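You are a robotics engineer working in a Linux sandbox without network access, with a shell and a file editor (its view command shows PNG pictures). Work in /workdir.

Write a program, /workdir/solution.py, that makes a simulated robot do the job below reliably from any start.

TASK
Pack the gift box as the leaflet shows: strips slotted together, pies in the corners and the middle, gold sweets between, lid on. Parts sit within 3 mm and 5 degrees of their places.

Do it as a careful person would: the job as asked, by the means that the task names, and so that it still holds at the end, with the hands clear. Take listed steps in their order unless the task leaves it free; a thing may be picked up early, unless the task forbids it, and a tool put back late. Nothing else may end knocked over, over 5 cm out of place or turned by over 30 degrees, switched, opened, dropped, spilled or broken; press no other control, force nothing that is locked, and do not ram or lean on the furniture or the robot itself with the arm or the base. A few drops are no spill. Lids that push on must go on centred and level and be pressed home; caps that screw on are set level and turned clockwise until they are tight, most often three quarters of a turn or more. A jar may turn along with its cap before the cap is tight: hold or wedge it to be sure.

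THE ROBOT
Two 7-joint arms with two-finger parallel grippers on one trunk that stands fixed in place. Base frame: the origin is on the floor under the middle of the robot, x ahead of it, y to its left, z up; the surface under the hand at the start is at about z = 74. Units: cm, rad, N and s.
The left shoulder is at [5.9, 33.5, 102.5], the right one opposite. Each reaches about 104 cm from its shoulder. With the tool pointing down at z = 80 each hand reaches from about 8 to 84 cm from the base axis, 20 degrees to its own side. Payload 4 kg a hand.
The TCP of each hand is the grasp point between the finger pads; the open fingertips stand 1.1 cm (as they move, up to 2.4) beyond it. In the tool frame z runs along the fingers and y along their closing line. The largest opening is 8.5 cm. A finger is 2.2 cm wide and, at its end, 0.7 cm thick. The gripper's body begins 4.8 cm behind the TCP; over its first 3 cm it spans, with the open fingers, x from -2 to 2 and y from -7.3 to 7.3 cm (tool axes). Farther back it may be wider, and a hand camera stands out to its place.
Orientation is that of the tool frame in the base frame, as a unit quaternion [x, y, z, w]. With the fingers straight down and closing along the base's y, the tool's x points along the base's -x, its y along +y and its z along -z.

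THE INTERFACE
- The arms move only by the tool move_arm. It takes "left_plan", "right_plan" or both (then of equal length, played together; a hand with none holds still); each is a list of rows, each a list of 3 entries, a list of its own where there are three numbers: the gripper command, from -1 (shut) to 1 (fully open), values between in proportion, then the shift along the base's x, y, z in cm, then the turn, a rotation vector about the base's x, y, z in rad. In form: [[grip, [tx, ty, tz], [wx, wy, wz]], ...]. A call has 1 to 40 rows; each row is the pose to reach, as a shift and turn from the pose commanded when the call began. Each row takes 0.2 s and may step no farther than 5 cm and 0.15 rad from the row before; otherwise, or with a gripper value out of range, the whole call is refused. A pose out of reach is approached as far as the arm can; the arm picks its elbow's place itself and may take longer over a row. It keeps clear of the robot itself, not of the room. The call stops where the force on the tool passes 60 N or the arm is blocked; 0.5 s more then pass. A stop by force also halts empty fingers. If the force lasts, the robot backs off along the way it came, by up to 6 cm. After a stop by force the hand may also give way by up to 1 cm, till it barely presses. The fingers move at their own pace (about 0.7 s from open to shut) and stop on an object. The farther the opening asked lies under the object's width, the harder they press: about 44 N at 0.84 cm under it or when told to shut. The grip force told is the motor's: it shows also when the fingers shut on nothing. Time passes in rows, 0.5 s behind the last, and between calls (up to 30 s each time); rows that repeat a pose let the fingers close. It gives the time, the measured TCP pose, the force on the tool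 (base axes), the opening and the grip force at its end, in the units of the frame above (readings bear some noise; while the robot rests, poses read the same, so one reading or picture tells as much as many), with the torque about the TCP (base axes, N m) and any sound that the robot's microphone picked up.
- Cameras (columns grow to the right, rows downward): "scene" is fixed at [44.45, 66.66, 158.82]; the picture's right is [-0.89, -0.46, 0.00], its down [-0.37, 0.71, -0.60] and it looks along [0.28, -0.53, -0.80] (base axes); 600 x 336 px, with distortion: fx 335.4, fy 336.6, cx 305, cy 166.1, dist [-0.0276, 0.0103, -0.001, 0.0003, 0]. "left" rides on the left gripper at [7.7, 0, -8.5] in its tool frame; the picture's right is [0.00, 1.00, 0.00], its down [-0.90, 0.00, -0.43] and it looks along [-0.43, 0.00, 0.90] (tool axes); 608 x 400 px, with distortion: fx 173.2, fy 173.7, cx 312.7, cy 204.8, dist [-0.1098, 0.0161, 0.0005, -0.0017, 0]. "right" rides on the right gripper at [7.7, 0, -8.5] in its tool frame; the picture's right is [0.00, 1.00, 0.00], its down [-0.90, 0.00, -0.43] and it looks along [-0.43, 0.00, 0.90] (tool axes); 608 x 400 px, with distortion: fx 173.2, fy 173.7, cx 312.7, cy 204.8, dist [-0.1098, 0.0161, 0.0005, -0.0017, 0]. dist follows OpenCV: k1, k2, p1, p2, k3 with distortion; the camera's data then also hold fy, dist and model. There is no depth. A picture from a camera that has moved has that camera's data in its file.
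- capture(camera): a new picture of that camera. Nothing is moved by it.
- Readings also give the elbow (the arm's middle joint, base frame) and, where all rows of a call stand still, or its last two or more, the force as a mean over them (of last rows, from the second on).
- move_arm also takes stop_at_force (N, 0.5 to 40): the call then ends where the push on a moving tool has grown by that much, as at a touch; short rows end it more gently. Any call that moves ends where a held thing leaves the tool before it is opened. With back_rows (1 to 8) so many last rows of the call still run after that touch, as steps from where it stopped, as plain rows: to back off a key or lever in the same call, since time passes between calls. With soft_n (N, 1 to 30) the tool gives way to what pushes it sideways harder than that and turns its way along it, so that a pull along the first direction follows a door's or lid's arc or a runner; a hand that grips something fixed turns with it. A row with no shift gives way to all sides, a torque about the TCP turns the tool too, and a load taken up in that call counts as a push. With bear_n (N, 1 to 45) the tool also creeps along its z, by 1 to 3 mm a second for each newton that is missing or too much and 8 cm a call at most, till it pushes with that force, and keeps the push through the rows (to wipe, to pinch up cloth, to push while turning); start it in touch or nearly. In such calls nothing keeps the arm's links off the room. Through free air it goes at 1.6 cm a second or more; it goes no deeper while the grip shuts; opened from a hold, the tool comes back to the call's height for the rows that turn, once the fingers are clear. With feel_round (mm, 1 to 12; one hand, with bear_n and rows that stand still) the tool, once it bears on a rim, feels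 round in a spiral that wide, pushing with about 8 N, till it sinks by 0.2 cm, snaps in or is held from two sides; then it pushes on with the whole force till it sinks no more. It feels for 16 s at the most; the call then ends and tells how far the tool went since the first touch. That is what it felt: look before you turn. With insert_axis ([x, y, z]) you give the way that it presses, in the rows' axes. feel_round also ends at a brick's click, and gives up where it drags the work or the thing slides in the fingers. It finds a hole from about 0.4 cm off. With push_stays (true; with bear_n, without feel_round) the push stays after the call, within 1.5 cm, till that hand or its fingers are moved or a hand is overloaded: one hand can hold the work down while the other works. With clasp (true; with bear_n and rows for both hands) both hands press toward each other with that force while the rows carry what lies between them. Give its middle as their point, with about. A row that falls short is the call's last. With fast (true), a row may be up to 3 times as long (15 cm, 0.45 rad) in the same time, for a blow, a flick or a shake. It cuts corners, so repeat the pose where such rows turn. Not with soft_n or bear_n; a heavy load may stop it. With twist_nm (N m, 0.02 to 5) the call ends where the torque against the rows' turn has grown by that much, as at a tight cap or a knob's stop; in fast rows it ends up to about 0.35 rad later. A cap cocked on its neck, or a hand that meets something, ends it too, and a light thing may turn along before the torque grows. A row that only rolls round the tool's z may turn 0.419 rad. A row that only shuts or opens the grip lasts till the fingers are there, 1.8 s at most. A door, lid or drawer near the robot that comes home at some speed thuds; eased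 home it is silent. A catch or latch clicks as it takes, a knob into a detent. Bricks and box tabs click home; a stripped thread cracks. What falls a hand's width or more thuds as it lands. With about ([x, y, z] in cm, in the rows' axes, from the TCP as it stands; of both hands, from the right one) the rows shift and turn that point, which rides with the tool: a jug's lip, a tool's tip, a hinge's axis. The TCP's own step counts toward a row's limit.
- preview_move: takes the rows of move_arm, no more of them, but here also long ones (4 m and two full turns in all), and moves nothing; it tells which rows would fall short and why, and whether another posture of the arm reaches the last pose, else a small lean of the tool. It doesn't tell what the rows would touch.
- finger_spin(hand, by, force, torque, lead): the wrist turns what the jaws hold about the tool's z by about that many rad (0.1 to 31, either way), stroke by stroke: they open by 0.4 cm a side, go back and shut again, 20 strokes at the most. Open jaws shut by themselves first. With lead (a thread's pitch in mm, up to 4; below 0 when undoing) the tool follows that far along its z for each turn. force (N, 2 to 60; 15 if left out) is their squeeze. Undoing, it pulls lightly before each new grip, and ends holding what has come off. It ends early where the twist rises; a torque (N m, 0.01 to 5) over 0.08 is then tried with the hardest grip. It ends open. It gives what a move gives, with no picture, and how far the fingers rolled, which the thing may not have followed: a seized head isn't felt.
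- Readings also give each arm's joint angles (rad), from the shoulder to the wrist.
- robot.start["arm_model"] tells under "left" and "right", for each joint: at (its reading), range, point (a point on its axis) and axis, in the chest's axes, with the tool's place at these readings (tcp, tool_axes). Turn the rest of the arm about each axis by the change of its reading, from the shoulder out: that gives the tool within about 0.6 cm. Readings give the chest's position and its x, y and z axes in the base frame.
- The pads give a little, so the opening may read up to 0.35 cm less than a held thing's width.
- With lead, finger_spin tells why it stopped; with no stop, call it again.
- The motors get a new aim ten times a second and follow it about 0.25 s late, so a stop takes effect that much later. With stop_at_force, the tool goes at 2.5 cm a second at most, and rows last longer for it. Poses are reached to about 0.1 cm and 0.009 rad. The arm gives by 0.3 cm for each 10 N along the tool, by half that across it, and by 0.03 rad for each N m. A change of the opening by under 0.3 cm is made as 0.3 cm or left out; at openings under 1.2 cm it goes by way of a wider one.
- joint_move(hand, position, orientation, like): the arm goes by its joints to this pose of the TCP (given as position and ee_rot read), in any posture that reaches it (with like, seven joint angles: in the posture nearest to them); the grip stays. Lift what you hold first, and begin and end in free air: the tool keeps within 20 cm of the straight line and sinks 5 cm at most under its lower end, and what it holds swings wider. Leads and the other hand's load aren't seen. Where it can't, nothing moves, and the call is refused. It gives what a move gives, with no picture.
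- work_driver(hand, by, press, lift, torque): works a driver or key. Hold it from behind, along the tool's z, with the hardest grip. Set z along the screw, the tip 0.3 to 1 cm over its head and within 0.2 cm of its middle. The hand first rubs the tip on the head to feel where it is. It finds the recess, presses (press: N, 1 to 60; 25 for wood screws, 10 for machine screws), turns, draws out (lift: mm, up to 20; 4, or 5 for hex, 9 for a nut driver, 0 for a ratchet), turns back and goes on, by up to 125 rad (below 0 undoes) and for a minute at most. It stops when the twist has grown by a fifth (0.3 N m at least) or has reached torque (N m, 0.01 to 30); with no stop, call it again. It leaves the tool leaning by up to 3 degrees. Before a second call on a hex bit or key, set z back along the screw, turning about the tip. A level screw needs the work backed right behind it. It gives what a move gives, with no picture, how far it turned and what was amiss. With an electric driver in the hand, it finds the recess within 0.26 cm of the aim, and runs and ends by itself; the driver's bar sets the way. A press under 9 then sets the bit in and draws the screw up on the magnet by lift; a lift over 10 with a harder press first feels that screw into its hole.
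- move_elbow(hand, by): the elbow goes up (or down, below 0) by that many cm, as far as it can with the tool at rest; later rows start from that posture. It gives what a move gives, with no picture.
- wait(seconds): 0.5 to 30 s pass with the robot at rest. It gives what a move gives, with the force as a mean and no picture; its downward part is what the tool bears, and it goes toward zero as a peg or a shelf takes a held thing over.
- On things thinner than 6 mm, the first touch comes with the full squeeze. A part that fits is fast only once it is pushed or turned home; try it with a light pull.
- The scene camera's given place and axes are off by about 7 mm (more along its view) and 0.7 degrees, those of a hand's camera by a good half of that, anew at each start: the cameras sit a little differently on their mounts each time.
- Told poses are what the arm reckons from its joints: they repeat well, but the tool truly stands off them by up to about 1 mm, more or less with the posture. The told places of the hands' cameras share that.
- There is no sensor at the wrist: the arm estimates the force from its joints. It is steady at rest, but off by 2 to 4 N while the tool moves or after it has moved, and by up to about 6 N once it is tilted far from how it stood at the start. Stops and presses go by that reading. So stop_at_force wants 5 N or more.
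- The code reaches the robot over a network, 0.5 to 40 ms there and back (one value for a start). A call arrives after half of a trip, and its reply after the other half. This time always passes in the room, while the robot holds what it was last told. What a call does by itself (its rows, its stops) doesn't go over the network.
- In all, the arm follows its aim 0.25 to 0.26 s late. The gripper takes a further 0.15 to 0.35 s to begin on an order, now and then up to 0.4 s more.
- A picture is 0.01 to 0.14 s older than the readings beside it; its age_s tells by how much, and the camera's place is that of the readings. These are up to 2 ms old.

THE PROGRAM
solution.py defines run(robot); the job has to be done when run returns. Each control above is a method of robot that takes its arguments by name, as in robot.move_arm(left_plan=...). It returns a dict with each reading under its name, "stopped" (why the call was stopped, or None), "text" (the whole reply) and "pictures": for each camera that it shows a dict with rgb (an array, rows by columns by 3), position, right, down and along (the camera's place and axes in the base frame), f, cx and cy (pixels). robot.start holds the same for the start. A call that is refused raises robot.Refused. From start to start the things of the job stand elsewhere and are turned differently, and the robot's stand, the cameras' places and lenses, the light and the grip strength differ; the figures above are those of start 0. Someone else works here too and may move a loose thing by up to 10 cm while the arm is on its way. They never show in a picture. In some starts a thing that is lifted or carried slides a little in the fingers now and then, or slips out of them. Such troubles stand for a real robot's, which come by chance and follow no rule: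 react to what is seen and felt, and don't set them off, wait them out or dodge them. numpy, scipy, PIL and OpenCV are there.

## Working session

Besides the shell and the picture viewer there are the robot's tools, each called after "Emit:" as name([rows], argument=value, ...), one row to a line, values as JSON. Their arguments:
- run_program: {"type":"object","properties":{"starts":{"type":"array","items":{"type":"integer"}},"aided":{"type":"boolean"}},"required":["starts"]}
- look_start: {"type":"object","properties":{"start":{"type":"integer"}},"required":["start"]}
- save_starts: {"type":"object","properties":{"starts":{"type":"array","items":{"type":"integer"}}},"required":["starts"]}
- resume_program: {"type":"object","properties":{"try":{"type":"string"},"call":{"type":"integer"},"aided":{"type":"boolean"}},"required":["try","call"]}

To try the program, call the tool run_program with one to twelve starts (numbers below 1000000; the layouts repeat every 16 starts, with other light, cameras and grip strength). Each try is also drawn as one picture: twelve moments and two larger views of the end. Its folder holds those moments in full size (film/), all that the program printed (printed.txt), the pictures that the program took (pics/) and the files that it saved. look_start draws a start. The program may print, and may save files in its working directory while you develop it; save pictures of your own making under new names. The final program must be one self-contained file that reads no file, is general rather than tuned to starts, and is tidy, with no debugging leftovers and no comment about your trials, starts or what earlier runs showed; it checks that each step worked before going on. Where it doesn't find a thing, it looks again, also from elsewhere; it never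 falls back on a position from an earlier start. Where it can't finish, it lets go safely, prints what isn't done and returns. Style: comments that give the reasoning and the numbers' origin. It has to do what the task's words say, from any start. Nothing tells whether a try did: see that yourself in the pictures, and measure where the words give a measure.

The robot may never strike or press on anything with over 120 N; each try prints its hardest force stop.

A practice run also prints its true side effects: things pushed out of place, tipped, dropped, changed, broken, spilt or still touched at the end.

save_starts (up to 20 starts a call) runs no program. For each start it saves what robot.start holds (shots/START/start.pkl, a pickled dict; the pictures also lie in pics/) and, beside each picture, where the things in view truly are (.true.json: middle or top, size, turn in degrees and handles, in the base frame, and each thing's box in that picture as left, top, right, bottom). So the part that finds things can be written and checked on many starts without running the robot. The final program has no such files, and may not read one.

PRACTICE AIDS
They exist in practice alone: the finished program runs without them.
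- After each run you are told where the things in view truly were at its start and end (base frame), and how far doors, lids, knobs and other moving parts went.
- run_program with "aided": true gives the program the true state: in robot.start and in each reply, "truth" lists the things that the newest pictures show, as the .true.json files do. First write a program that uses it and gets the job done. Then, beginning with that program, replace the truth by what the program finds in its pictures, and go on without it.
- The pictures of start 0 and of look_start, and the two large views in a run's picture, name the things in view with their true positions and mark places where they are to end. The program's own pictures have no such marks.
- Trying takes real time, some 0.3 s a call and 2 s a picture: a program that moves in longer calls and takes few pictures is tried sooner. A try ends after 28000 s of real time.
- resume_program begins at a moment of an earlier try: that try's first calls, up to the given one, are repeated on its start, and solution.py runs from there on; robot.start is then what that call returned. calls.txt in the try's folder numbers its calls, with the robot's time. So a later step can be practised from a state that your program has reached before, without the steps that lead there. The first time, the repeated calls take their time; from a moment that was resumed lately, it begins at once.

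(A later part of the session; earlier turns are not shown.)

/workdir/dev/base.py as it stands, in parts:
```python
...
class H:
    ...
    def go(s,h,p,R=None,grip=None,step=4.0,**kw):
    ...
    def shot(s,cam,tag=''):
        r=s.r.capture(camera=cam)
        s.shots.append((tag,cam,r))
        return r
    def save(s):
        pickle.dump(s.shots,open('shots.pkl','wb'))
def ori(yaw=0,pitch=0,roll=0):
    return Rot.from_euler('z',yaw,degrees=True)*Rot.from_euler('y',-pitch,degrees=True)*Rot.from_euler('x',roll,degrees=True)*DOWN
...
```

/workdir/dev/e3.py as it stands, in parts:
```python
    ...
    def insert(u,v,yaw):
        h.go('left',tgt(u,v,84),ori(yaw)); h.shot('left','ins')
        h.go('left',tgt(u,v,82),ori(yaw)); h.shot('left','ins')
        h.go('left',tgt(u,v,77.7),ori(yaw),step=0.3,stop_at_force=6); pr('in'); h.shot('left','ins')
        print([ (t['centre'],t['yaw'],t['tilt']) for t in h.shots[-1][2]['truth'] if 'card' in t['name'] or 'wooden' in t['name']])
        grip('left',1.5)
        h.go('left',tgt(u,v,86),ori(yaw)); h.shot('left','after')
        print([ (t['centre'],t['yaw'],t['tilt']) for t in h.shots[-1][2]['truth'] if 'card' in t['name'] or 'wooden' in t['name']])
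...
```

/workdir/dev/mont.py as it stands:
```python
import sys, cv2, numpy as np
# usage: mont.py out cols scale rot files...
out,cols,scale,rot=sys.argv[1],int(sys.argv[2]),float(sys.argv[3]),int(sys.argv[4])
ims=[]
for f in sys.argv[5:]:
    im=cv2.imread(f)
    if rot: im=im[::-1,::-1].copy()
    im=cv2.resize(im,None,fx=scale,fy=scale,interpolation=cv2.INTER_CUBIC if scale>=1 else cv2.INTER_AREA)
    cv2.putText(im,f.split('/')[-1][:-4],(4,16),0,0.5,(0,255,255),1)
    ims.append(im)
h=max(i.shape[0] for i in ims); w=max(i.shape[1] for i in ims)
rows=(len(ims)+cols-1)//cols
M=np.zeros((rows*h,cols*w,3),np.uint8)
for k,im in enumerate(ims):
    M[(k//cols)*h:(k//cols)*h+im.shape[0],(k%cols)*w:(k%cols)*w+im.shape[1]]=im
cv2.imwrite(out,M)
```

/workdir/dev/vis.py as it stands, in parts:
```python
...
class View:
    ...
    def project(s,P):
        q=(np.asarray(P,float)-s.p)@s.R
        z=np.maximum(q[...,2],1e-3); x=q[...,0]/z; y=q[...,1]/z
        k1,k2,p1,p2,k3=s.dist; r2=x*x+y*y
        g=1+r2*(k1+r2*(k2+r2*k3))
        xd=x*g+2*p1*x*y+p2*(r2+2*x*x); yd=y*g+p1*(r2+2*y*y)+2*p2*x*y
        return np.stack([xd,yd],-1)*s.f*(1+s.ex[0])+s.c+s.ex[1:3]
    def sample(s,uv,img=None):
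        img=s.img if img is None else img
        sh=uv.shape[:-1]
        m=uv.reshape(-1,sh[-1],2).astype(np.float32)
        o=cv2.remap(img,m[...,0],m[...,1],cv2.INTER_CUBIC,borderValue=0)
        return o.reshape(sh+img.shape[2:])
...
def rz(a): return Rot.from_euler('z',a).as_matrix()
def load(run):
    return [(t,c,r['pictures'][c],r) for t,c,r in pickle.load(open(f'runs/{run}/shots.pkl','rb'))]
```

```bash
cd /workdir; grep -v "^go" runs/006_start1/printed.txt | sed -e 's/\[[0-9.]*, [0-9.]*, [0-9.]*\]),/),/g' | cut -c1-250 | awk '/^grip/{print $1,$2,$3,$6,$(NF-3),$(NF-2);next}{print}' | head -75; ls runs/006_start1/pics/*.png | tr '\n' ' ' | sed 's#runs/006_start1/pics/##g'
```

```text
grip 4.60 5.2 83.96] 4.65 0.1
grip 4.00 7.0 79.44] 4.05 0.0
grip 3.65 8.2 79.44] 3.63 0.1
grip 3.30 9.5 79.44] 3.33 0.1
grip 4.60 10.6 79.44] 4.65 0.1
grip 4.60 12.2 84.0] 4.59 0.1
grip 4.00 14.1 78.96] 3.99 0.0
grip 3.65 15.3 78.97] 3.6 0.1
grip 3.30 16.6 78.97] 3.33 0.2
grip 4.60 17.7 78.97] 4.59 0.0
grip 4.60 19.3 84.03] 4.59 0.1
grip 4.00 21.4 77.96] 3.99 0.1
grip 3.65 22.6 77.96] 3.6 0.1
grip 3.30 23.9 77.96] 3.33 0.1
grip 4.60 25.0 77.96] 4.59 0.1
grip 4.60 26.7 84.0] 4.59 0.1
grip 4.00 28.9 77.34] 3.99 0.1
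grip 3.65 30.2 77.34] 3.6 0.1
grip 3.30 31.4 77.34] 3.33 0.1
grip 4.60 32.5 77.34] 4.59 0.1
grip 3.80 33.6 77.34] 3.81 0.0
grip 3.45 34.9 77.34] 3.39 0.1
grip 3.10 36.1 77.34] 3.12 0.0
grip 2.75 37.3 77.34] 2.79 0.0
grip 0.00 38.7 77.34] 0.0 21.7
w 41.2 [53.28, -24.37, 77.34] [0.6, 0.3, 0.1] [0.0, 0.31, -0.01] 0.0 21.4 None []
TRUTH [('e pie', [56.8, -26.9, 76.2], -81.0, 0, ), ('e pie', [54.0, -31.6, 76.2], -10.0, 0, ), ('e pie', [54.7, -38.7, 76.2], 64.0, 0, ), ('e pie', [60.5, -23.7, 76.2], 138.0, 0, ), ('e pie', [61.2, -30.9, 76.2], -148.0, 0, [4.0, 4.0, 2.7])]
grip 5.00 42.6 77.34] 5.01 0.0
TRUTH [('e pie', [56.8, -26.9, 76.2], -81.0, 0, ), ('e pie', [54.0, -31.6, 76.2], -10.0, 0, ), ('e pie', [54.7, -38.7, 76.2], 64.0, 0, ), ('e pie', [60.5, -23.7, 76.2], 138.0, 0, ), ('e pie', [61.2, -30.9, 76.2], -148.0, 0, [4.0, 4.0, 2.7])]
grip 4.50 46.3 83.9] 4.47 0.1
grip 3.85 48.4 79.16] 3.87 0.0
grip 3.50 49.6 79.16] 3.48 0.1
grip 3.15 50.8 79.16] 3.21 0.2
TRUTH [('sweet', [61.9, -38.0, 76.1], -47.0, 0, ), ('sweet', [67.6, -23.0, 76.1], 27.0, 0, ), ('sweet', [68.3, -30.1, 76.1], 101.0, 0, ), ('sweet', [69.1, -37.3, 76.1], 175.0, 0, [3.5, 3.5, 2.6])]
grip 4.50 53.5 79.14] 4.47 0.1
grip 4.50 55.1 84.03] 4.47 0.0
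grip 3.85 57.2 78.9] 3.87 0.0
grip 3.50 58.4 78.91] 3.48 0.0
grip 3.15 59.6 78.91] 3.21 0.0
TRUTH [('sweet', [61.9, -38.0, 76.1], -47.0, 0, ), ('sweet', [67.6, -23.0, 76.1], 27.0, 0, ), ('sweet', [68.3, -30.1, 76.1], 101.0, 0, ), ('sweet', [69.1, -37.3, 76.1], 175.0, 0, [3.5, 3.5, 2.6])]
grip 4.50 62.2 78.85] 4.47 0.0
grip 4.50 63.9 84.06] 4.47 0.1
grip 3.85 66.0 78.57] 3.87 0.0
grip 3.50 67.2 78.57] 3.48 0.1
grip 3.15 68.4 78.57] 3.21 0.1
TRUTH [('sweet', [61.9, -38.0, 76.1], -47.0, 0, ), ('sweet', [67.6, -23.0, 76.1], 27.0, 0, ), ('sweet', [68.3, -30.1, 76.1], 101.0, 0, ), ('sweet', [69.1, -37.3, 76.1], 175.0, 0, [3.5, 3.5, 2.6])]
grip 4.50 71.0 78.66] 4.47 0.1
grip 4.50 72.7 83.95] 4.47 0.0
grip 3.85 74.9 78.24] 3.87 0.1
grip 3.50 76.1 78.24] 3.48 0.1
grip 3.15 77.3 78.24] 3.21 0.1
TRUTH [('sweet', [61.9, -38.0, 76.1], -47.0, 0, ), ('sweet', [67.6, -23.0, 76.1], 27.0, 0, ), ('sweet', [68.3, -30.1, 76.1], 101.0, 0, ), ('sweet', [69.1, -37.3, 76.1], 175.0, 0, [3.5, 3.5, 2.6])]
grip 4.50 80.0 78.15] 4.53 0.1
grip 4.50 81.8 84.01] 4.53 0.1
grip 3.85 83.8 77.27] 3.93 0.0
grip 3.50 85.0 77.27] 3.51 0.1
grip 3.15 86.3 77.28] 3.48 9.2
TRUTH [('sweet', [61.9, -37.9, 77.1], -47.0, 1, ), ('sweet', [67.6, -23.0, 76.1], 27.0, 0, ), ('sweet', [68.3, -30.1, 76.1], 101.0, 0, ), ('sweet', [69.1, -37.3, 76.1], 175.0, 0, [3.5, 3.5, 2.6])]
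grip 4.50 88.9 77.27] 4.47 0.1
grip 3.70 90.0 77.27] 3.69 0.1
grip 3.35 91.3 77.27] 3.48 1.4
grip 3.00 92.4 77.28] 3.48 14.0
grip 2.65 93.3 77.28] 3.48 26.0
grip 0.00 94.0 77.28] 3.48 26.5
TRUTH [('sweet', [61.8, -38.1, 76.1], -47.0, 0, ), ('sweet', [67.6, -23.0, 76.1], 27.0, 0, ), ('sweet', [68.3, -30.1, 76.1], 101.0, 0, ), ('sweet', [69.1, -37.3, 76.1], 175.0, 0, [3.5, 3.5, 2.6])]
grip 5.00 95.2 77.28] 5.04 0.1
TRUTH [('sweet', [61.8, -38.1, 76.1], -47.0, 0, ), ('sweet', [67.6, -23.0, 76.1], 27.0, 0, ), ('sweet', [68.3, -30.1, 76.1], 101.0, 0, ), ('sweet', [69.1, -37.3, 76.1], 175.0, 0, [3.5, 3.5, 2.6])]
grip 4.50 99.6 99.99] 4.53 0.1
grip 0.00 104.1 77.82] 2.97 26.8
TRUTH [('x lid', [78.0, 23.9, 75.6], -120.0, 0, [18.0, 18.0, 3.1])]
held 107.0 [77.98, 23.86, 90.02] [-0.8, 0.9, -1.4] [0.01, -0.21, -0.23] 2.97 27.4 None []
TRUTH [('x lid', [78.0, 23.9, 87.7], -120.0, 0, [18.0, 18.0, 3.1])]
TRUTH [('x lid', [55.0, 0.1, 95.7], -93.0, 0, [18.0, 18.0, 3.1])]
TRUTH [('t box', [59.3, -2.4, 76.1], -93.0, 0, ), ('x lid', [59.4, -2.5, 81.7], -93.0, 0, [18.0, 18.0, 3.1])]
down 125.3 [59.31, -2.46, 81.42] [-0.9, -1.5, -1.2] [0.14, -0.36, -0.01] 2.97 27.1 stopped in row 18 (left hand): the force on the tool changed by as much as was asked; the commanded pose now lies on the row's line, as far along as the tool got [('st
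000_left.png 000_right.png 000_scene.png 043_right.png 046_right.png 056_right.png 067_right.png 079_right.png 091_right.png 102_right.png 112_right.png 115_right.png 122_left.png 126_left.png 128_left.png 131_right.png 133_right.png 138_left.png 140_left.png 143_left.png 145_left.png 147_left.png 149_left.png 153_left.png 
```

```bash
cd /workdir; sed -n 78,90p runs/005_start1/calls.txt; cat > dev/e5.py <<'EOF'
def g_of(w): return 2*w/8.5-1
def run(robot):
    h=H(robot)
    def pr(tag,hand='left'):
        r=h.last
        print(tag,r['time'],r[hand+'_position'],r[hand+'_wrist_force'],r[hand+'_grip_width'],r[hand+'_grasp_force'],r['stopped'])
    def grip(hand,w,say=False):
        h.grip[hand]=max(-1,g_of(w)); h.last=robot.move_arm(**{hand+'_plan':[[h.grip[hand],[0,0,0],[0,0,0]]]})
        if say: pr(say+' grip %.2f'%w,hand)
    def tr(cam,*names):
        r=h.shot(cam,'t'); print('TRUTH',[(t['name'][-5:],t['centre'],t['yaw'],t['tilt']) for t in r['truth'] if any(n in t['name'] for n in names)])
    yb=-93.2; Rb=Rot.from_euler('z',yb,degrees=True); cb=np.array([59.34,-2.44,0])
    def tgt(u,v,z): return cb+Rb.apply([u,v,z])
    h.go('left',[50,25,100],ori(0))
    # pie body against height
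    P=[54.0,-31.6]
    h.go('right',P+[84],ori()); tr('right','pie')
    P=[t['centre'][:2] for t in h.shots[-1][2]['truth'] if 'pie' in t['name']][1]
    for z in (79.6,79.3,79.0,78.5,77.3):
        grip('right',4.6); h.go('right',P+[z],ori())
        grip('right',3.2,'pie z=%.1f'%z)
    for w in (2.85,0): grip('right',w,'pie')
    h.last=robot.wait(seconds=2); pr('w','right')
    grip('right',5); h.go('right',P+[84],ori()); tr('right','pie')
    P=[t['centre'][:2] for t in h.shots[-1][2]['truth'] if 'pie' in t['name']][0]
    P=[68.3,-30.1]
    h.go('right',P+[84],ori()); tr('right','sweet')
    for z in (79.0,78.6,78.3,78.1,77.9,77.7):
        grip('right',4.3); h.go('right',P+[z],ori())
        grip('right',2.0 if z>78.4 else 2.8,'sweet z=%.1f'%z)
    grip('right',5); h.go('right',P+[84],ori()); tr('right','sweet')
    for name,u,v,yaw,hs in [('mid side',0,0,90,(1.8,1.3,1.0,0.7,0.3)),('mid diag',0,0,135,(1.8,1.0,0.7,0.3)),('corner anti',5.63,5.63,45,(3.2,2.6,2.2,1.8,1.2)),('corner diag',5.63,5.63,135,(2.6,1.8,1.2)),('edge diag',5.63,0,135,(2.2,1.2,0.6))]:
        grip('right',2.5)
        h.go('right',tgt(u,v,84),ori(yb+yaw))
        for hh in hs:
            h.go('right',tgt(u,v,74.5+hh+2.28),ori(yb+yaw))
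            grip('right',4.9,name+' h=%.1f'%hh); tr('right','wooden')
            grip('right',2.5)
        h.go('right',tgt(u,v,84),ori(yb+yaw))
    h.save()
EOF
cat dev/base.py dev/e5.py > solution.py; P=runs/006_start1/pics; python3 dev/mont.py /tmp/a.png 2 1.3 1 $P/131_right.png $P/133_right.png $P/128_left.png $P/138_left.png
```

```text
78 82.7 s capture
79 83.8 s move_arm
80 85.0 s move_arm
81 85.0 s capture
82 87.9 s move_arm
83 90.4 s move_arm
84 92.1 s move_arm
85 93.4 s move_arm
86 94.3 s move_arm
87 95.3 s move_arm
88 95.3 s capture
89 96.5 s move_arm
90 96.6 s capture
```

View /tmp/a.png

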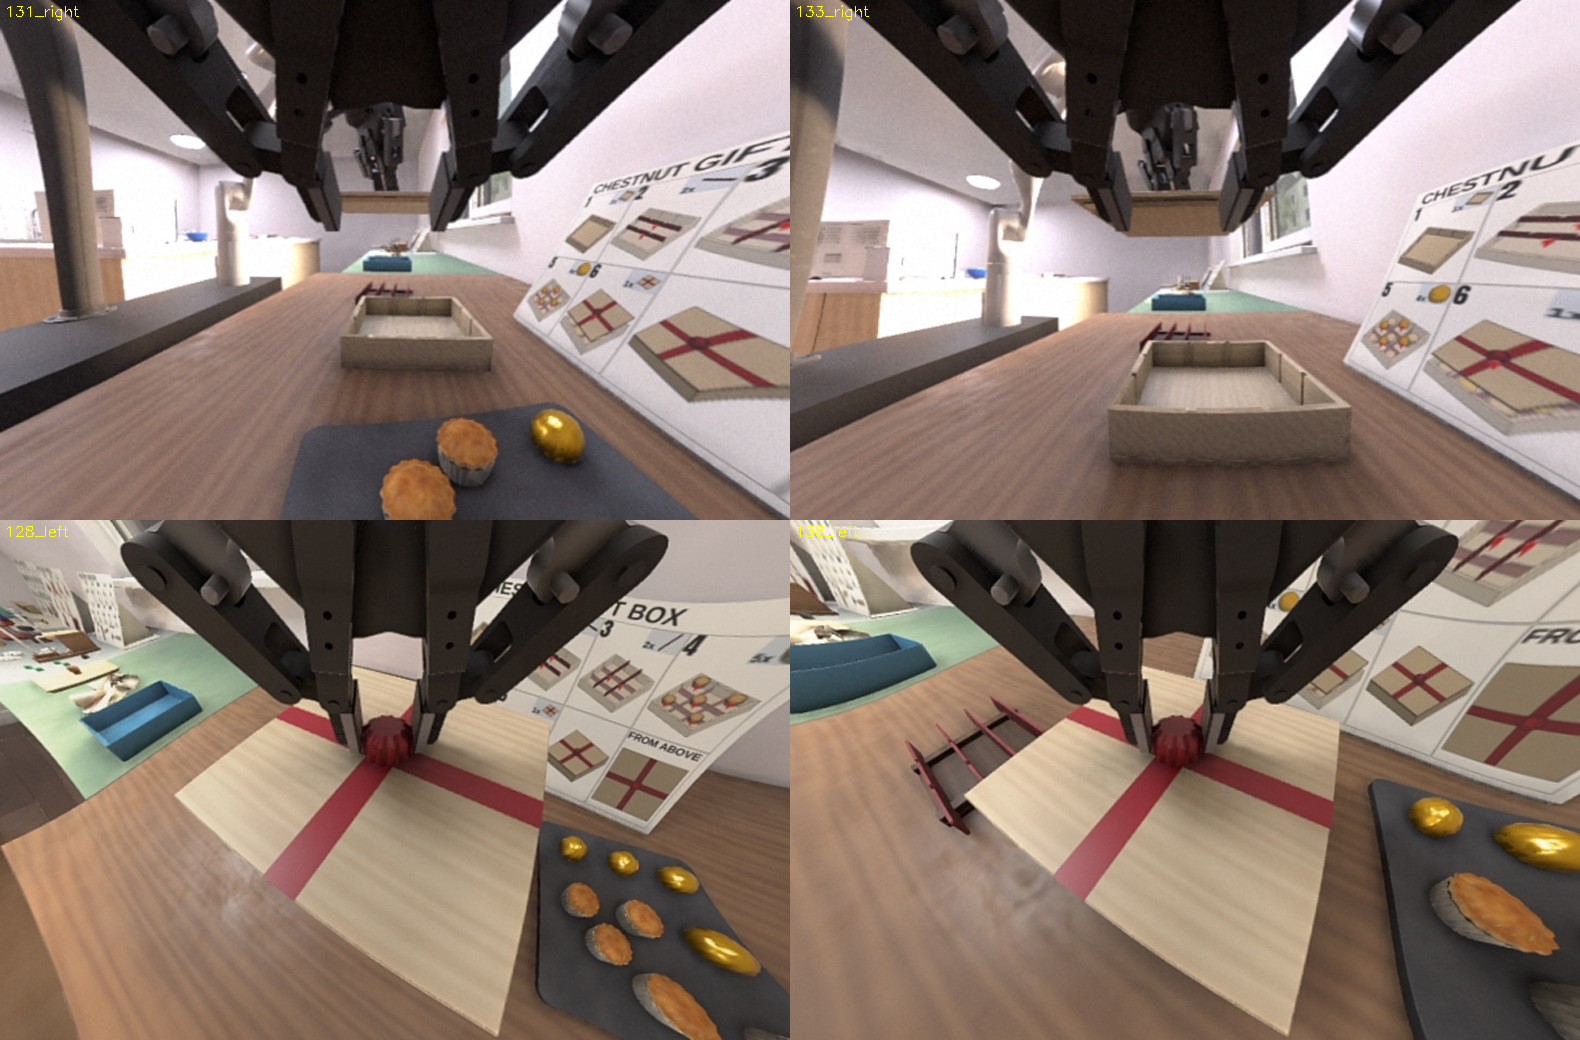

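Emit:
resume_program(try="runs/005_start1", call=80, aided=true)

```text
start 1: the program crashed; ended at 89 s after 3 calls; force stops 0; side effects: none; picture: runs/007_start1/film.png
truly, at the start (base frame, cm): wooden gift box middle [59.3, -2.4, 76.1], turned -93.0 degrees; slotted card strip middle [50.3, 20.2, 75.7], turned -99.0 degrees; slotted card strip middle [53.8, 19.6, 75.7], turned -99.0 degrees; slotted card strip middle [57.4, 19.1, 75.7], turned -99.0 degrees; slotted card strip middle [61.0, 18.5, 75.7], turned -99.0 degrees; little pie middle [53.3, -24.4, 76.2], turned -84.0 degrees; foil wrapped sweet middle [61.9, -38.0, 76.1], turned -47.0 degrees; little pie middle [54.0, -31.6, 76.2], turned -10.0 degrees; foil wrapped sweet middle [67.6, -23.0, 76.1], turned 27.0 degrees; little pie middle [54.7, -38.7, 76.2], turned 64.0 degrees; foil wrapped sweet middle [68.3, -30.1, 76.1], turned 101.0 degrees; little pie middle [60.5, -23.7, 76.2], turned 138.0 degrees; foil wrapped sweet middle [69.1, -37.3, 76.1], turned 175.0 degrees; little pie middle [61.2, -30.9, 76.2], turned -148.0 degrees; gift box lid middle [78.0, 23.9, 75.5], turned -120.0 degrees; slate board middle [61.2, -30.9, 74.4], turned -84.0 degrees
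truly, at the end (base frame, cm): 
go left [ 50  25 100] -> [ 49.97  25.05 100.06] err [-0.03  0.05  0.06] [-0.002 -0.008  0.002] None [-2.3, 1.3, -0.2] 8.49 [] 87.1
go right [ 54.  -31.6  84. ] -> [ 53.99 -31.64  83.93] err [-0.01 -0.04 -0.07] [-0.004  0.002  0.002] None [-1.2, -0.1, -1.6] 8.52 [] 88.6
TRUTH []
Traceback (most recent call last):
  File "solution.py", line 50, in run
    P=[t['centre'][:2] for t in h.shots[-1][2]['truth'] if 'pie' in t['name']][1]
      ~~~~~~~~~~~~~~~~~~~~~~~~~~~~~~~~~~~~~~~~~~~~~~~~~~~~~~~~~~~~~~~~~~~~~~~~^^^
IndexError: list index out of range
```

```bash
cd /workdir; sed -i "/P=\[t\['centre'\]/d" dev/e5.py; cat dev/base.py dev/e5.py > solution.py; sed -n 12,24p dev/e5.py
```

```text
    yb=-93.2; Rb=Rot.from_euler('z',yb,degrees=True); cb=np.array([59.34,-2.44,0])
    def tgt(u,v,z): return cb+Rb.apply([u,v,z])
    h.go('left',[50,25,100],ori(0))
    # pie body against height
    P=[54.0,-31.6]
    h.go('right',P+[84],ori()); tr('right','pie')
    for z in (79.6,79.3,79.0,78.5,77.3):
        grip('right',4.6); h.go('right',P+[z],ori())
        grip('right',3.2,'pie z=%.1f'%z)
    for w in (2.85,0): grip('right',w,'pie')
    h.last=robot.wait(seconds=2); pr('w','right')
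    grip('right',5); h.go('right',P+[84],ori()); tr('right','pie')
    P=[68.3,-30.1]
```

Emit:
resume_program(try="runs/005_start1", call=80, aided=true)

```text
start 1: the program ran to its end; ended at 226 s after 142 calls; force stops 0; side effects: gift pie1 broken; picture: runs/008_start1/film.png
truly, at the start (base frame, cm): wooden gift box middle [59.3, -2.4, 76.1], turned -93.0 degrees; slotted card strip middle [50.3, 20.2, 75.7], turned -99.0 degrees; slotted card strip middle [53.8, 19.6, 75.7], turned -99.0 degrees; slotted card strip middle [57.4, 19.1, 75.7], turned -99.0 degrees; slotted card strip middle [61.0, 18.5, 75.7], turned -99.0 degrees; little pie middle [53.3, -24.4, 76.2], turned -84.0 degrees; foil wrapped sweet middle [61.9, -38.0, 76.1], turned -47.0 degrees; little pie middle [54.0, -31.6, 76.2], turned -10.0 degrees; foil wrapped sweet middle [67.6, -23.0, 76.1], turned 27.0 degrees; little pie middle [54.7, -38.7, 76.2], turned 64.0 degrees; foil wrapped sweet middle [68.3, -30.1, 76.1], turned 101.0 degrees; little pie middle [60.5, -23.7, 76.2], turned 138.0 degrees; foil wrapped sweet middle [69.1, -37.3, 76.1], turned 175.0 degrees; little pie middle [61.2, -30.9, 76.2], turned -148.0 degrees; gift box lid middle [78.0, 23.9, 75.5], turned -120.0 degrees; slate board middle [61.2, -30.9, 74.4], turned -84.0 degrees
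truly, at the end (base frame, cm): wooden gift box middle [61.8, -4.4, 76.1], turned -94.0 degrees; slotted card strip middle [64.7, -4.6, 75.6], turned -94.0 degrees; slotted card strip middle [59.1, -4.2, 75.6], turned -94.0 degrees; slotted card strip middle [61.6, -7.2, 75.6], turned 176.0 degrees; slotted card strip middle [62.0, -1.7, 75.6], turned 176.0 degrees; little pie middle [53.3, -24.4, 76.2], turned -84.0 degrees; foil wrapped sweet middle [61.9, -38.0, 76.1], turned -47.0 degrees; little pie middle [54.0, -31.6, 76.2], turned -10.0 degrees; foil wrapped sweet middle [67.6, -23.0, 76.1], turned 27.0 degrees; little pie middle [54.7, -38.7, 76.2], turned 64.0 degrees; foil wrapped sweet middle [68.4, -30.1, 76.1], turned 99.0 degrees; little pie middle [60.5, -23.7, 76.2], turned 138.0 degrees; foil wrapped sweet middle [69.1, -37.3, 76.1], turned 175.0 degrees; little pie middle [61.2, -30.9, 76.2], turned -148.0 degrees; gift box lid middle [78.0, 23.9, 75.5], turned -120.0 degrees; slate board middle [61.2, -30.9, 74.4], turned -84.0 degrees
77.98] -> [61.65 -5.17 83.63] err [-3.    3.21  5.65] [-0.004  0.002  0.751] None [-1.0, 0.1, -0.1] 2.52 [] 193.1
corner anti h=1.2 grip 4.90 194.2 [61.66, -5.18, 83.62] [-1.0, 0.1, -0.1] 4.92 0.0 None
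TRUTH []
go right [64.65 -8.38 84.  ] -> [61.66 -5.18 83.63] err [-2.99  3.2  -0.37] [-0.004  0.002  0.751] None [-1.0, 0.2, -0.1] 2.52 [] 196.1
go right [64.65 -8.38 84.  ] -> [64.69 -8.37 83.98] err [ 0.04  0.01 -0.02] [ 0.004 -0.     0.005] None [-1.5, -0.1, -0.5] 2.52 [] 198.8
go right [64.65 -8.38 79.38] -> [64.66 -8.32 79.35] err [ 0.01  0.06 -0.03] [-0.005 -0.004 -0.004] None [-1.9, 0.2, -0.1] 2.52 [] 199.7
corner diag h=2.6 grip 4.90 201.0 [64.63, -8.33, 79.39] [-2.0, 0.7, -0.1] 4.89 0.0 None
TRUTH [('t box', [59.7, -2.9, 76.1], -93.0, 0)]
go right [64.65 -8.38 78.58] -> [64.65 -8.41 78.59] err [ 0.   -0.03  0.01] [ 0.002  0.007 -0.004] None [-1.0, -1.4, -0.1] 2.49 [] 202.9
corner diag h=1.8 grip 4.90 204.2 [64.66, -8.33, 78.68] [-1.3, -0.2, 2.6] 4.92 0.0 None
TRUTH [('t box', [59.8, -2.8, 76.1], -94.0, 0)]
go right [64.65 -8.38 77.98] -> [64.67 -8.29 78.97] err [0.02 0.09 0.99] [ 0.01  -0.003  0.003] None [-4.8, 2.9, 20.7] 2.64 [] 206.2
corner diag h=1.2 grip 4.90 208.3 [64.68, -8.42, 79.02] [0.3, 0.7, -0.5] 4.92 0.0 None
TRUTH [('t box', [60.2, -3.2, 76.1], -94.0, 0)]
go right [64.65 -8.38 84.  ] -> [64.54 -8.51 82.52] err [-0.11 -0.13 -1.48] [-0.019 -0.005 -0.001] None [-1.2, -0.8, -1.6] 2.52 [] 210.6
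go right [59.03 -8.06 84.  ] -> [59.03 -8.05 84.05] err [0.   0.01 0.05] [ 0.003 -0.003  0.001] None [-1.8, 0.2, 0.7] 2.52 [] 212.2
go right [59.03 -8.06 78.98] -> [59.06 -8.07 79.02] err [ 0.03 -0.01  0.04] [0.    0.004 0.001] None [0.7, 0.4, 1.7] 2.52 [] 213.2
edge diag h=2.2 grip 4.90 214.3 [59.08, -8.08, 78.96] [-0.1, 0.2, -0.1] 4.92 0.1 None
TRUTH [('t box', [60.2, -3.2, 76.1], -94.0, 0)]
go right [59.03 -8.06 77.98] -> [59.05 -8.01 78.96] err [0.02 0.05 0.98] [ 0.001 -0.002  0.003] None [-4.1, -1.5, 17.9] 2.64 [] 216.6
edge diag h=1.2 grip 4.90 218.1 [59.07, -8.05, 78.91] [0.7, 0.0, -0.6] 4.92 0.1 None
TRUTH [('t box', [60.2, -3.2, 76.1], -94.0, 0)]
go right [59.03 -8.06 77.38] -> [58.89 -7.35 78.17] err [-0.14  0.71  0.79] [0.016 0.004 0.007] None [-6.4, 7.7, 23.2] 3.12 [] 220.0
edge diag h=0.6 grip 4.90 222.3 [59.1, -7.45, 78.16] [-1.7, -0.8, 2.4] 5.13 0.3 None
TRUTH [('t box', [61.7, -4.5, 76.1], -94.0, 0)]
go right [59.03 -8.06 84.  ] -> [58.97 -8.   83.86] err [-0.06  0.06 -0.14] [-0.001  0.002  0.001] None [-1.3, 1.8, -1.1] 2.43 [] 226.3
```

```bash
cd /workdir; cut -c1-190 runs/008_start1/printed.txt | grep -v "^go right \[5[49]\|^go right \[ *68\|^go right \[ 54" | head -70
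```

```text
go left [ 50  25 100] -> [ 49.97  25.05 100.06] err [-0.03  0.05  0.06] [-0.002 -0.008  0.002] None [-2.3, 1.3, -0.2] 8.49 [] 87.1
TRUTH []
pie z=79.6 grip 3.20 92.2 [54.03, -31.58, 79.65] [0.6, 0.9, -2.2] 3.21 0.1 None
pie z=79.3 grip 3.20 95.2 [54.04, -31.64, 79.31] [0.2, 0.8, -1.0] 3.21 0.0 None
pie z=79.0 grip 3.20 98.4 [53.93, -31.54, 79.07] [0.0, 0.8, 0.0] 3.24 0.5 None
pie z=78.5 grip 3.20 102.1 [54.06, -31.59, 78.56] [-0.4, 0.1, -0.6] 3.36 4.3 None
pie z=77.3 grip 3.20 105.0 [53.98, -31.6, 77.29] [-1.2, 0.5, -0.1] 3.39 4.5 None
pie grip 2.85 106.8 [53.98, -31.6, 77.31] [-0.8, 0.5, -1.7] 3.15 7.9 None
pie grip 0.00 107.9 [53.99, -31.59, 77.35] [-1.8, 0.5, 2.1] 2.55 22.8 None
w 110.4 [53.99, -31.59, 77.37] [-1.3, 0.6, 0.9] 1.95 21.8 None
TRUTH []
TRUTH []
sweet z=79.0 grip 2.00 117.9 [68.37, -30.18, 79.03] [-1.8, -0.2, -1.1] 2.61 21.2 None
sweet z=78.6 grip 2.00 121.1 [68.29, -30.07, 78.6] [-0.5, 0.2, -1.8] 2.91 22.0 None
sweet z=78.3 grip 2.80 124.1 [68.26, -30.04, 78.28] [0.0, -0.3, -0.5] 3.12 9.8 None
sweet z=78.1 grip 2.80 127.1 [68.31, -30.14, 78.15] [-0.1, -0.3, -1.2] 3.24 12.8 None
sweet z=77.9 grip 2.80 130.7 [68.28, -30.15, 77.9] [-0.3, -0.7, 1.6] 3.39 21.0 None
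sweet z=77.7 grip 2.80 134.2 [68.34, -30.08, 77.74] [-0.3, -1.2, -0.7] 3.48 26.2 None
TRUTH []
mid side h=1.8 grip 4.90 142.8 [59.36, -2.46, 78.46] [-0.9, 1.4, -1.5] 4.95 0.1 None
TRUTH [('t box', [59.3, -2.5, 76.2], -93.0, 0)]
mid side h=1.3 grip 4.90 146.8 [59.35, -2.41, 78.17] [-0.6, 0.9, 2.8] 5.01 0.1 None
TRUTH [('t box', [59.4, -2.4, 76.1], -93.0, 0)]
mid side h=1.0 grip 4.90 150.7 [59.32, -2.21, 78.34] [-0.3, 0.3, -2.2] 5.04 0.2 None
TRUTH [('t box', [59.4, -2.2, 76.1], -93.0, 0)]
mid side h=0.7 grip 4.90 154.5 [59.37, -2.79, 76.84] [-1.8, 1.1, -1.0] 5.13 0.1 None
TRUTH [('t box', [59.4, -2.7, 76.1], -94.0, 0)]
mid side h=0.3 grip 4.90 157.7 [59.3, -2.51, 76.94] [-1.4, 1.6, 0.8] 5.25 0.0 None
TRUTH [('t box', [59.4, -2.5, 76.1], -93.0, 0)]
mid diag h=1.8 grip 4.90 165.0 [59.35, -2.39, 78.76] [-1.7, 0.5, 1.7] 4.95 0.0 None
TRUTH [('t box', [59.4, -2.4, 76.1], -93.0, 0)]
mid diag h=1.0 grip 4.90 168.2 [59.33, -2.43, 77.72] [-0.9, -0.3, -1.8] 5.01 0.1 None
TRUTH [('t box', [59.3, -2.4, 76.1], -93.0, 0)]
mid diag h=0.7 grip 4.90 171.4 [59.32, -2.45, 77.4] [-0.2, 0.1, -1.6] 4.92 0.1 None
TRUTH [('t box', [59.3, -2.4, 76.1], -94.0, 0)]
mid diag h=0.3 grip 4.90 174.6 [59.34, -2.45, 76.97] [-1.0, 1.3, -1.4] 4.92 0.0 None
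TRUTH [('t box', [59.4, -2.5, 76.1], -93.0, 0)]
go right [64.65 -8.38 84.  ] -> [62.08 -5.52 83.97] err [-2.57  2.86 -0.03] [-0.004  0.002  0.751] None [-1.9, -1.0, 0.2] 2.52 [] 179.7
go right [64.65 -8.38 79.98] -> [61.93 -5.44 83.94] err [-2.72  2.94  3.96] [-0.001  0.003  0.751] None [-1.9, -0.8, 0.0] 2.52 [] 180.4
corner anti h=3.2 grip 4.90 181.7 [61.93, -5.45, 83.94] [-1.9, -0.7, 0.1] 4.92 0.1 None
TRUTH []
go right [64.65 -8.38 79.38] -> [61.91 -5.34 83.85] err [-2.74  3.04  4.47] [-0.001  0.003  0.751] None [-1.7, -0.7, 0.2] 2.52 [] 183.6
corner anti h=2.6 grip 4.90 184.8 [61.91, -5.35, 83.85] [-1.7, -0.7, 0.2] 4.92 0.0 None
TRUTH []
go right [64.65 -8.38 78.98] -> [61.78 -5.26 83.74] err [-2.87  3.12  4.76] [-0.001  0.003  0.751] None [-1.2, -0.6, -0.1] 2.52 [] 186.9
corner anti h=2.2 grip 4.90 188.0 [61.78, -5.26, 83.74] [-1.2, -0.7, -0.1] 4.92 0.0 None
TRUTH []
go right [64.65 -8.38 78.58] -> [61.76 -5.14 83.71] err [-2.89  3.24  5.13] [-0.003  0.004  0.751] None [-1.0, -0.3, -0.1] 2.52 [] 189.9
corner anti h=1.8 grip 4.90 191.2 [61.77, -5.15, 83.72] [-1.0, -0.3, -0.1] 4.92 0.1 None
TRUTH []
go right [64.65 -8.38 77.98] -> [61.65 -5.17 83.63] err [-3.    3.21  5.65] [-0.004  0.002  0.751] None [-1.0, 0.1, -0.1] 2.52 [] 193.1
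corner anti h=1.2 grip 4.90 194.2 [61.66, -5.18, 83.62] [-1.0, 0.1, -0.1] 4.92 0.0 None
TRUTH []
go right [64.65 -8.38 84.  ] -> [61.66 -5.18 83.63] err [-2.99  3.2  -0.37] [-0.004  0.002  0.751] None [-1.0, 0.2, -0.1] 2.52 [] 196.1
go right [64.65 -8.38 84.  ] -> [64.69 -8.37 83.98] err [ 0.04  0.01 -0.02] [ 0.004 -0.     0.005] None [-1.5, -0.1, -0.5] 2.52 [] 198.8
go right [64.65 -8.38 79.38] -> [64.66 -8.32 79.35] err [ 0.01  0.06 -0.03] [-0.005 -0.004 -0.004] None [-1.9, 0.2, -0.1] 2.52 [] 199.7
corner diag h=2.6 grip 4.90 201.0 [64.63, -8.33, 79.39] [-2.0, 0.7, -0.1] 4.89 0.0 None
TRUTH [('t box', [59.7, -2.9, 76.1], -93.0, 0)]
go right [64.65 -8.38 78.58] -> [64.65 -8.41 78.59] err [ 0.   -0.03  0.01] [ 0.002  0.007 -0.004] None [-1.0, -1.4, -0.1] 2.49 [] 202.9
corner diag h=1.8 grip 4.90 204.2 [64.66, -8.33, 78.68] [-1.3, -0.2, 2.6] 4.92 0.0 None
TRUTH [('t box', [59.8, -2.8, 76.1], -94.0, 0)]
go right [64.65 -8.38 77.98] -> [64.67 -8.29 78.97] err [0.02 0.09 0.99] [ 0.01  -0.003  0.003] None [-4.8, 2.9, 20.7] 2.64 [] 206.2
corner diag h=1.2 grip 4.90 208.3 [64.68, -8.42, 79.02] [0.3, 0.7, -0.5] 4.92 0.0 None
TRUTH [('t box', [60.2, -3.2, 76.1], -94.0, 0)]
go right [64.65 -8.38 84.  ] -> [64.54 -8.51 82.52] err [-0.11 -0.13 -1.48] [-0.019 -0.005 -0.001] None [-1.2, -0.8, -1.6] 2.52 [] 210.6
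edge diag h=2.2 grip 4.90 214.3 [59.08, -8.08, 78.96] [-0.1, 0.2, -0.1] 4.92 0.1 None
TRUTH [('t box', [60.2, -3.2, 76.1], -94.0, 0)]
edge diag h=1.2 grip 4.90 218.1 [59.07, -8.05, 78.91] [0.7, 0.0, -0.6] 4.92 0.1 None
TRUTH [('t box', [60.2, -3.2, 76.1], -94.0, 0)]
edge diag h=0.6 grip 4.90 222.3 [59.1, -7.45, 78.16] [-1.7, -0.8, 2.4] 5.13 0.3 None
```

```bash
cd /workdir; cat > dev/e6.py <<'EOF'
def g_of(w): return 2*w/8.5-1
def run(robot):
    h=H(robot)
    def grip(hand,w,say=False):
        h.grip[hand]=max(-1,g_of(w)); h.last=robot.move_arm(**{hand+'_plan':[[h.grip[hand],[0,0,0],[0,0,0]]]})
    yb=-93.2; Rb=Rot.from_euler('z',yb,degrees=True); cb=np.array([59.34,-2.44,0])
    def tgt(u,v,z): return cb+Rb.apply([u,v,z])
    h.go('right',[45,-35,100],ori())
    grip('left',3.5)
    # fingers inside the box push its left wall (u=-8.3) toward -u
    for name,yaw,u0 in (('side',yb+90,-6.2),('diag',yb+135,-8.0)):
        h.go('left',tgt(u0+1.6,0,84),ori(yaw))
        for d in (0.4,0.8,1.2,1.6,2.0,2.4,2.8,3.3):
            z=78.2-d+2.28
            h.go('left',tgt(u0+1.6,0,z),ori(yaw))
            h.go('left',tgt(u0,0,z),ori(yaw),step=0.1)
            h.shot('left',(name,d,h.last['left_position'],h.last['left_grip_width'],h.last['left_wrist_force']))
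            h.go('left',tgt(u0+1.6,0,z),ori(yaw))
        h.go('left',tgt(u0+1.6,0,84),ori(yaw))
    h.save()
EOF
cat dev/base.py dev/e6.py > solution.py
```

```text
(no output)
```

Emit:
run_program(starts=[1], aided=true)

```text
start 1: the program ran to its end; ended at 95 s after 70 calls; force stops 0; side effects: none; picture: runs/009_start1/film.png
truly, at the start (base frame, cm): wooden gift box middle [59.3, -2.4, 76.1], turned -93.0 degrees; slotted card strip middle [50.3, 20.2, 75.7], turned -99.0 degrees; slotted card strip middle [53.8, 19.6, 75.7], turned -99.0 degrees; slotted card strip middle [57.4, 19.1, 75.7], turned -99.0 degrees; slotted card strip middle [61.0, 18.5, 75.7], turned -99.0 degrees; little pie middle [53.3, -24.4, 76.2], turned -84.0 degrees; foil wrapped sweet middle [61.9, -38.0, 76.1], turned -47.0 degrees; little pie middle [54.0, -31.6, 76.2], turned -10.0 degrees; foil wrapped sweet middle [67.6, -23.0, 76.1], turned 27.0 degrees; little pie middle [54.7, -38.7, 76.2], turned 64.0 degrees; foil wrapped sweet middle [68.3, -30.1, 76.1], turned 101.0 degrees; little pie middle [60.5, -23.7, 76.2], turned 138.0 degrees; foil wrapped sweet middle [69.1, -37.3, 76.1], turned 175.0 degrees; little pie middle [61.2, -30.9, 76.2], turned -148.0 degrees; gift box lid middle [78.0, 23.9, 75.5], turned -120.0 degrees; slate board middle [61.2, -30.9, 74.4], turned -84.0 degrees
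truly, at the end (base frame, cm): wooden gift box middle [59.4, 0.0, 76.1], turned -94.0 degrees; slotted card strip middle [50.3, 20.2, 75.7], turned -99.0 degrees; slotted card strip middle [53.8, 19.6, 75.7], turned -99.0 degrees; slotted card strip middle [57.4, 19.1, 75.7], turned -99.0 degrees; slotted card strip middle [61.0, 18.5, 75.7], turned -99.0 degrees; little pie middle [53.3, -24.4, 76.2], turned -84.0 degrees; foil wrapped sweet middle [61.9, -38.0, 76.1], turned -47.0 degrees; little pie middle [54.0, -31.6, 76.2], turned -10.0 degrees; foil wrapped sweet middle [67.6, -23.0, 76.1], turned 27.0 degrees; little pie middle [54.7, -38.7, 76.2], turned 64.0 degrees; foil wrapped sweet middle [68.3, -30.1, 76.1], turned 101.0 degrees; little pie middle [60.5, -23.7, 76.2], turned 138.0 degrees; foil wrapped sweet middle [69.1, -37.3, 76.1], turned 175.0 degrees; little pie middle [61.2, -30.9, 76.2], turned -148.0 degrees; gift box lid middle [78.0, 23.9, 75.5], turned -120.0 degrees; strip rest middle [55.6, 19.3, 74.7], turned -99.0 degrees
67  3.87 79.23] err [-0.03 -0.08 -0.05] [ 0.001 -0.002  0.001] None [-1.4, 0.1, 0.3] 3.48 [] 62.3
go left [59.79  5.55 79.28] -> [59.84  5.53 79.31] err [ 0.05 -0.02  0.03] [-0.001 -0.003 -0.002] None [-1.2, -0.3, 0.5] 3.48 [] 66.2
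go left [59.7   3.95 79.28] -> [59.65  3.99 79.31] err [-0.05  0.04  0.03] [ 0.003 -0.003  0.001] None [-1.5, -0.4, 0.3] 3.51 [] 67.0
go left [59.7   3.95 78.88] -> [59.66  3.99 78.82] err [-0.04  0.04 -0.06] [-0.003  0.007 -0.001] None [-3.0, 0.0, 0.3] 3.51 [] 67.7
go left [59.79  5.55 78.88] -> [59.83  5.44 78.92] err [ 0.04 -0.11  0.04] [ 0.001 -0.002 -0.002] None [-1.8, 0.1, -0.3] 3.51 [] 71.4
go left [59.7   3.95 78.88] -> [59.75  4.08 78.81] err [ 0.05  0.13 -0.07] [ 0.003 -0.003  0.001] None [-1.0, 1.0, -1.3] 3.51 [] 72.2
go left [59.7   3.95 78.48] -> [59.7   3.89 78.54] err [ 0.   -0.06  0.06] [ 0.001 -0.002 -0.002] None [-2.1, -1.1, 0.0] 3.51 [] 72.9
go left [59.79  5.55 78.48] -> [59.77  5.53 78.45] err [-0.02 -0.02 -0.03] [-0.001  0.004  0.005] None [-1.6, -0.4, 0.2] 3.51 [] 76.8
go left [59.7   3.95 78.48] -> [59.75  4.07 78.46] err [ 0.05  0.12 -0.02] [-0.001  0.002 -0.002] None [-0.8, 0.6, -0.8] 3.51 [] 77.6
go left [59.7   3.95 78.08] -> [59.66  3.8  78.14] err [-0.04 -0.15  0.06] [-0.001  0.004 -0.004] None [-1.7, 0.3, 0.3] 3.51 [] 78.3
go left [59.79  5.55 78.08] -> [59.78  5.63 78.04] err [-0.01  0.08 -0.04] [-0.001 -0.003  0.004] None [-0.4, -0.6, 0.2] 3.48 [] 82.5
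go left [59.7   3.95 78.08] -> [59.69  3.97 78.09] err [-0.01  0.02  0.01] [ 0.001 -0.002  0.004] None [-1.0, 1.0, -1.0] 3.51 [] 83.2
go left [59.7   3.95 77.68] -> [59.7   3.94 77.74] err [ 0.   -0.01  0.06] [-0.001 -0.003 -0.006] None [-0.6, -0.3, 1.2] 3.51 [] 84.0
go left [59.79  5.55 77.68] -> [59.76  5.48 77.69] err [-0.03 -0.07  0.01] [-0.001 -0.003  0.003] None [-0.7, 0.6, -0.7] 3.51 [] 87.9
go left [59.7   3.95 77.68] -> [59.76  4.02 77.6 ] err [ 0.06  0.07 -0.08] [ 0.001 -0.002  0.003] None [-0.6, 0.2, -0.7] 3.48 [] 88.7
go left [59.7   3.95 77.18] -> [59.65  3.91 77.19] err [-0.05 -0.04  0.01] [-0.003  0.007 -0.006] None [-1.5, 0.8, -1.3] 3.51 [] 89.4
go left [59.79  5.55 77.18] -> [59.83  5.54 77.18] err [ 0.04 -0.01  0.  ] [0.    0.    0.003] None [-1.4, 0.4, 0.5] 3.51 [] 93.3
go left [59.7   3.95 77.18] -> [59.72  3.98 77.27] err [0.02 0.03 0.09] [ 0.001 -0.002  0.003] None [-0.2, 0.3, -0.1] 3.51 [] 94.1
go left [59.7   3.95 84.  ] -> [59.64  3.94 83.95] err [-0.06 -0.01 -0.05] [-0.002 -0.001  0.003] None [-2.1, 1.4, 0.0] 3.51 [] 95.0
```

```bash
cd /workdir; cat > dev/meas3.py <<'EOF'
import sys; sys.path.insert(0,'dev')
from vis import *
X=pickle.load(open('/tmp/x1.pkl','rb'))
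def pts(x):
    t=np.linspace(-8.3,8.3,40); out=[];tan=[];nor=[]
    for k in range(4):
        R=rz(k*np.pi/2+x[2])
        out.append(np.c_[np.full_like(t,9.0),t,0*t]@R.T+[x[0],x[1],X[3]]); nor.append(np.tile(R[:,0],(len(t),1))); tan.append(np.tile(R[:,1],(len(t),1)))
    return np.vstack(out),np.vstack(tan),np.vstack(nor)
def fit(v,x):
    for w in [14,8,3,2]:
        P,T,N=pts(x); uv=v.project(P); t=v.project(P+0.01*T)-uv; t/=np.linalg.norm(t,axis=1)[:,None]
        n=np.c_[t[:,1],-t[:,0]]; n*=np.sign(((v.project(P+0.01*N)-uv)*n).sum(1))[:,None]
        ss=np.arange(-w,w+.01,0.25); pr=v.sample(uv[:,None]+ss[None,:,None]*n[:,None])[...,1]
        g=-(pr[:,4:]-pr[:,:-4]); i=g.argmax(1); ii=np.clip(i,1,g.shape[1]-2); a=np.arange(len(i))
        d=0.5*(g[a,ii-1]-g[a,ii+1])/(g[a,ii-1]-2*g[a,ii]+g[a,ii+1]-1e-6)
        off=ss[2:-2][ii]+0.25*d
        ok=(g[a,i]>15)&(i==ii)&(((v.p-P)*N).sum(1)<0)&(uv[:,0]>10)&(uv[:,0]<598)&(uv[:,1]>10)&(uv[:,1]<390)&(pr.min(1)>45)
        q=uv+off[:,None]*n
        o=least_squares(lambda y:((v.project(pts(y)[0][ok])-q[ok])*n[ok]).sum(1),x,loss='cauchy',f_scale=0.4); x=o.x
    return x,np.median(abs(o.fun)),ok.sum()
x=X[:3].copy()
for t,c,p,r in load('009_start1'):
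    v=View(p,X[5:])
    if t[:2]==('diag',0.4): x[1]=t[2][1]-(8.3-2.55)
    x,e,n=fit(v,x)
    loc=rz(x[2]).T@(np.array(t[2])-[x[0],x[1],0])
    print(t,x[:2].round(2),round(np.degrees(x[2]),2),round(e,2),n,'gap %.2f'%(8.3+loc[0]), 'thick %.2f'%((8.3+loc[0])-t[3]/2 if t[0]=='side' else (8.3+loc[0])*1.414-t[3]/2))
EOF
python3 dev/meas3.py
```

```text
('side', 0.4, [59.68, 3.75, 80.05], 3.48, [-1.5, -0.1, -0.1]) [59.36 -2.09] -93.16 0.18 117 gap 2.45 thick 0.71
('side', 0.8, [59.71, 3.78, 79.72], 3.48, [-1.2, -0.6, 0.6]) [59.43 -1.56] -93.06 0.24 108 gap 2.95 thick 1.21
('side', 1.2, [59.64, 3.75, 79.31], 3.48, [-1.7, -0.3, -0.8]) [59.44 -1.47] -93.12 0.23 103 gap 3.08 thick 1.34
('side', 1.6, [59.71, 3.69, 78.9], 3.51, [-0.5, -0.8, -0.3]) [59.44 -1.43] -93.09 0.17 103 gap 3.17 thick 1.42
('side', 2.0, [59.71, 3.79, 78.56], 3.51, [-0.8, -0.8, -0.8]) [59.43 -1.43] -93.1 0.2 102 gap 3.07 thick 1.32
('side', 2.4, [59.77, 3.73, 78.07], 3.51, [-2.7, -0.2, 0.3]) [59.42 -1.45] -93.05 0.14 102 gap 3.11 thick 1.36
('side', 2.8, [59.7, 3.78, 77.7], 3.48, [-2.2, -0.4, -0.6]) [59.46 -1.44] -93.13 0.25 102 gap 3.08 thick 1.34
('side', 3.3, [59.69, 3.75, 77.15], 3.48, [-1.7, 0.0, -0.6]) [59.42 -1.38] -92.97 0.27 98 gap 3.16 thick 1.42
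('diag', 0.4, [59.73, 5.66, 79.89], 3.48, [-2.7, -0.8, 0.2]) [59.44 -0.15] -93.59 0.11 117 gap 2.49 thick 1.78
('diag', 0.8, [59.82, 5.5, 79.65], 3.51, [-1.9, 0.2, 0.0]) [59.43 -0.16] -93.6 0.11 113 gap 2.63 thick 1.96
('diag', 1.2, [59.84, 5.53, 79.31], 3.48, [-1.2, -0.3, 0.5]) [59.44 -0.07] -93.65 0.15 108 gap 2.68 thick 2.06
('diag', 1.6, [59.83, 5.44, 78.92], 3.51, [-1.8, 0.1, -0.3]) [ 5.944e+01 -3.000e-02] -93.67 0.13 101 gap 2.82 thick 2.23
('diag', 2.0, [59.77, 5.53, 78.45], 3.51, [-1.6, -0.4, 0.2]) [59.41 -0.07] -93.66 0.17 96 gap 2.69 thick 2.05
('diag', 2.4, [59.78, 5.63, 78.04], 3.48, [-0.4, -0.6, 0.2]) [ 5.943e+01 -3.000e-02] -93.73 0.22 90 gap 2.63 thick 1.97
('diag', 2.8, [59.76, 5.48, 77.69], 3.51, [-0.7, 0.6, -0.7]) [5.943e+01 2.000e-02] -93.75 0.18 89 gap 2.83 thick 2.25
('diag', 3.3, [59.83, 5.54, 77.18], 3.51, [-1.4, 0.4, 0.5]) [ 5.942e+01 -2.000e-02] -93.79 0.24 85 gap 2.72 thick 2.10
```

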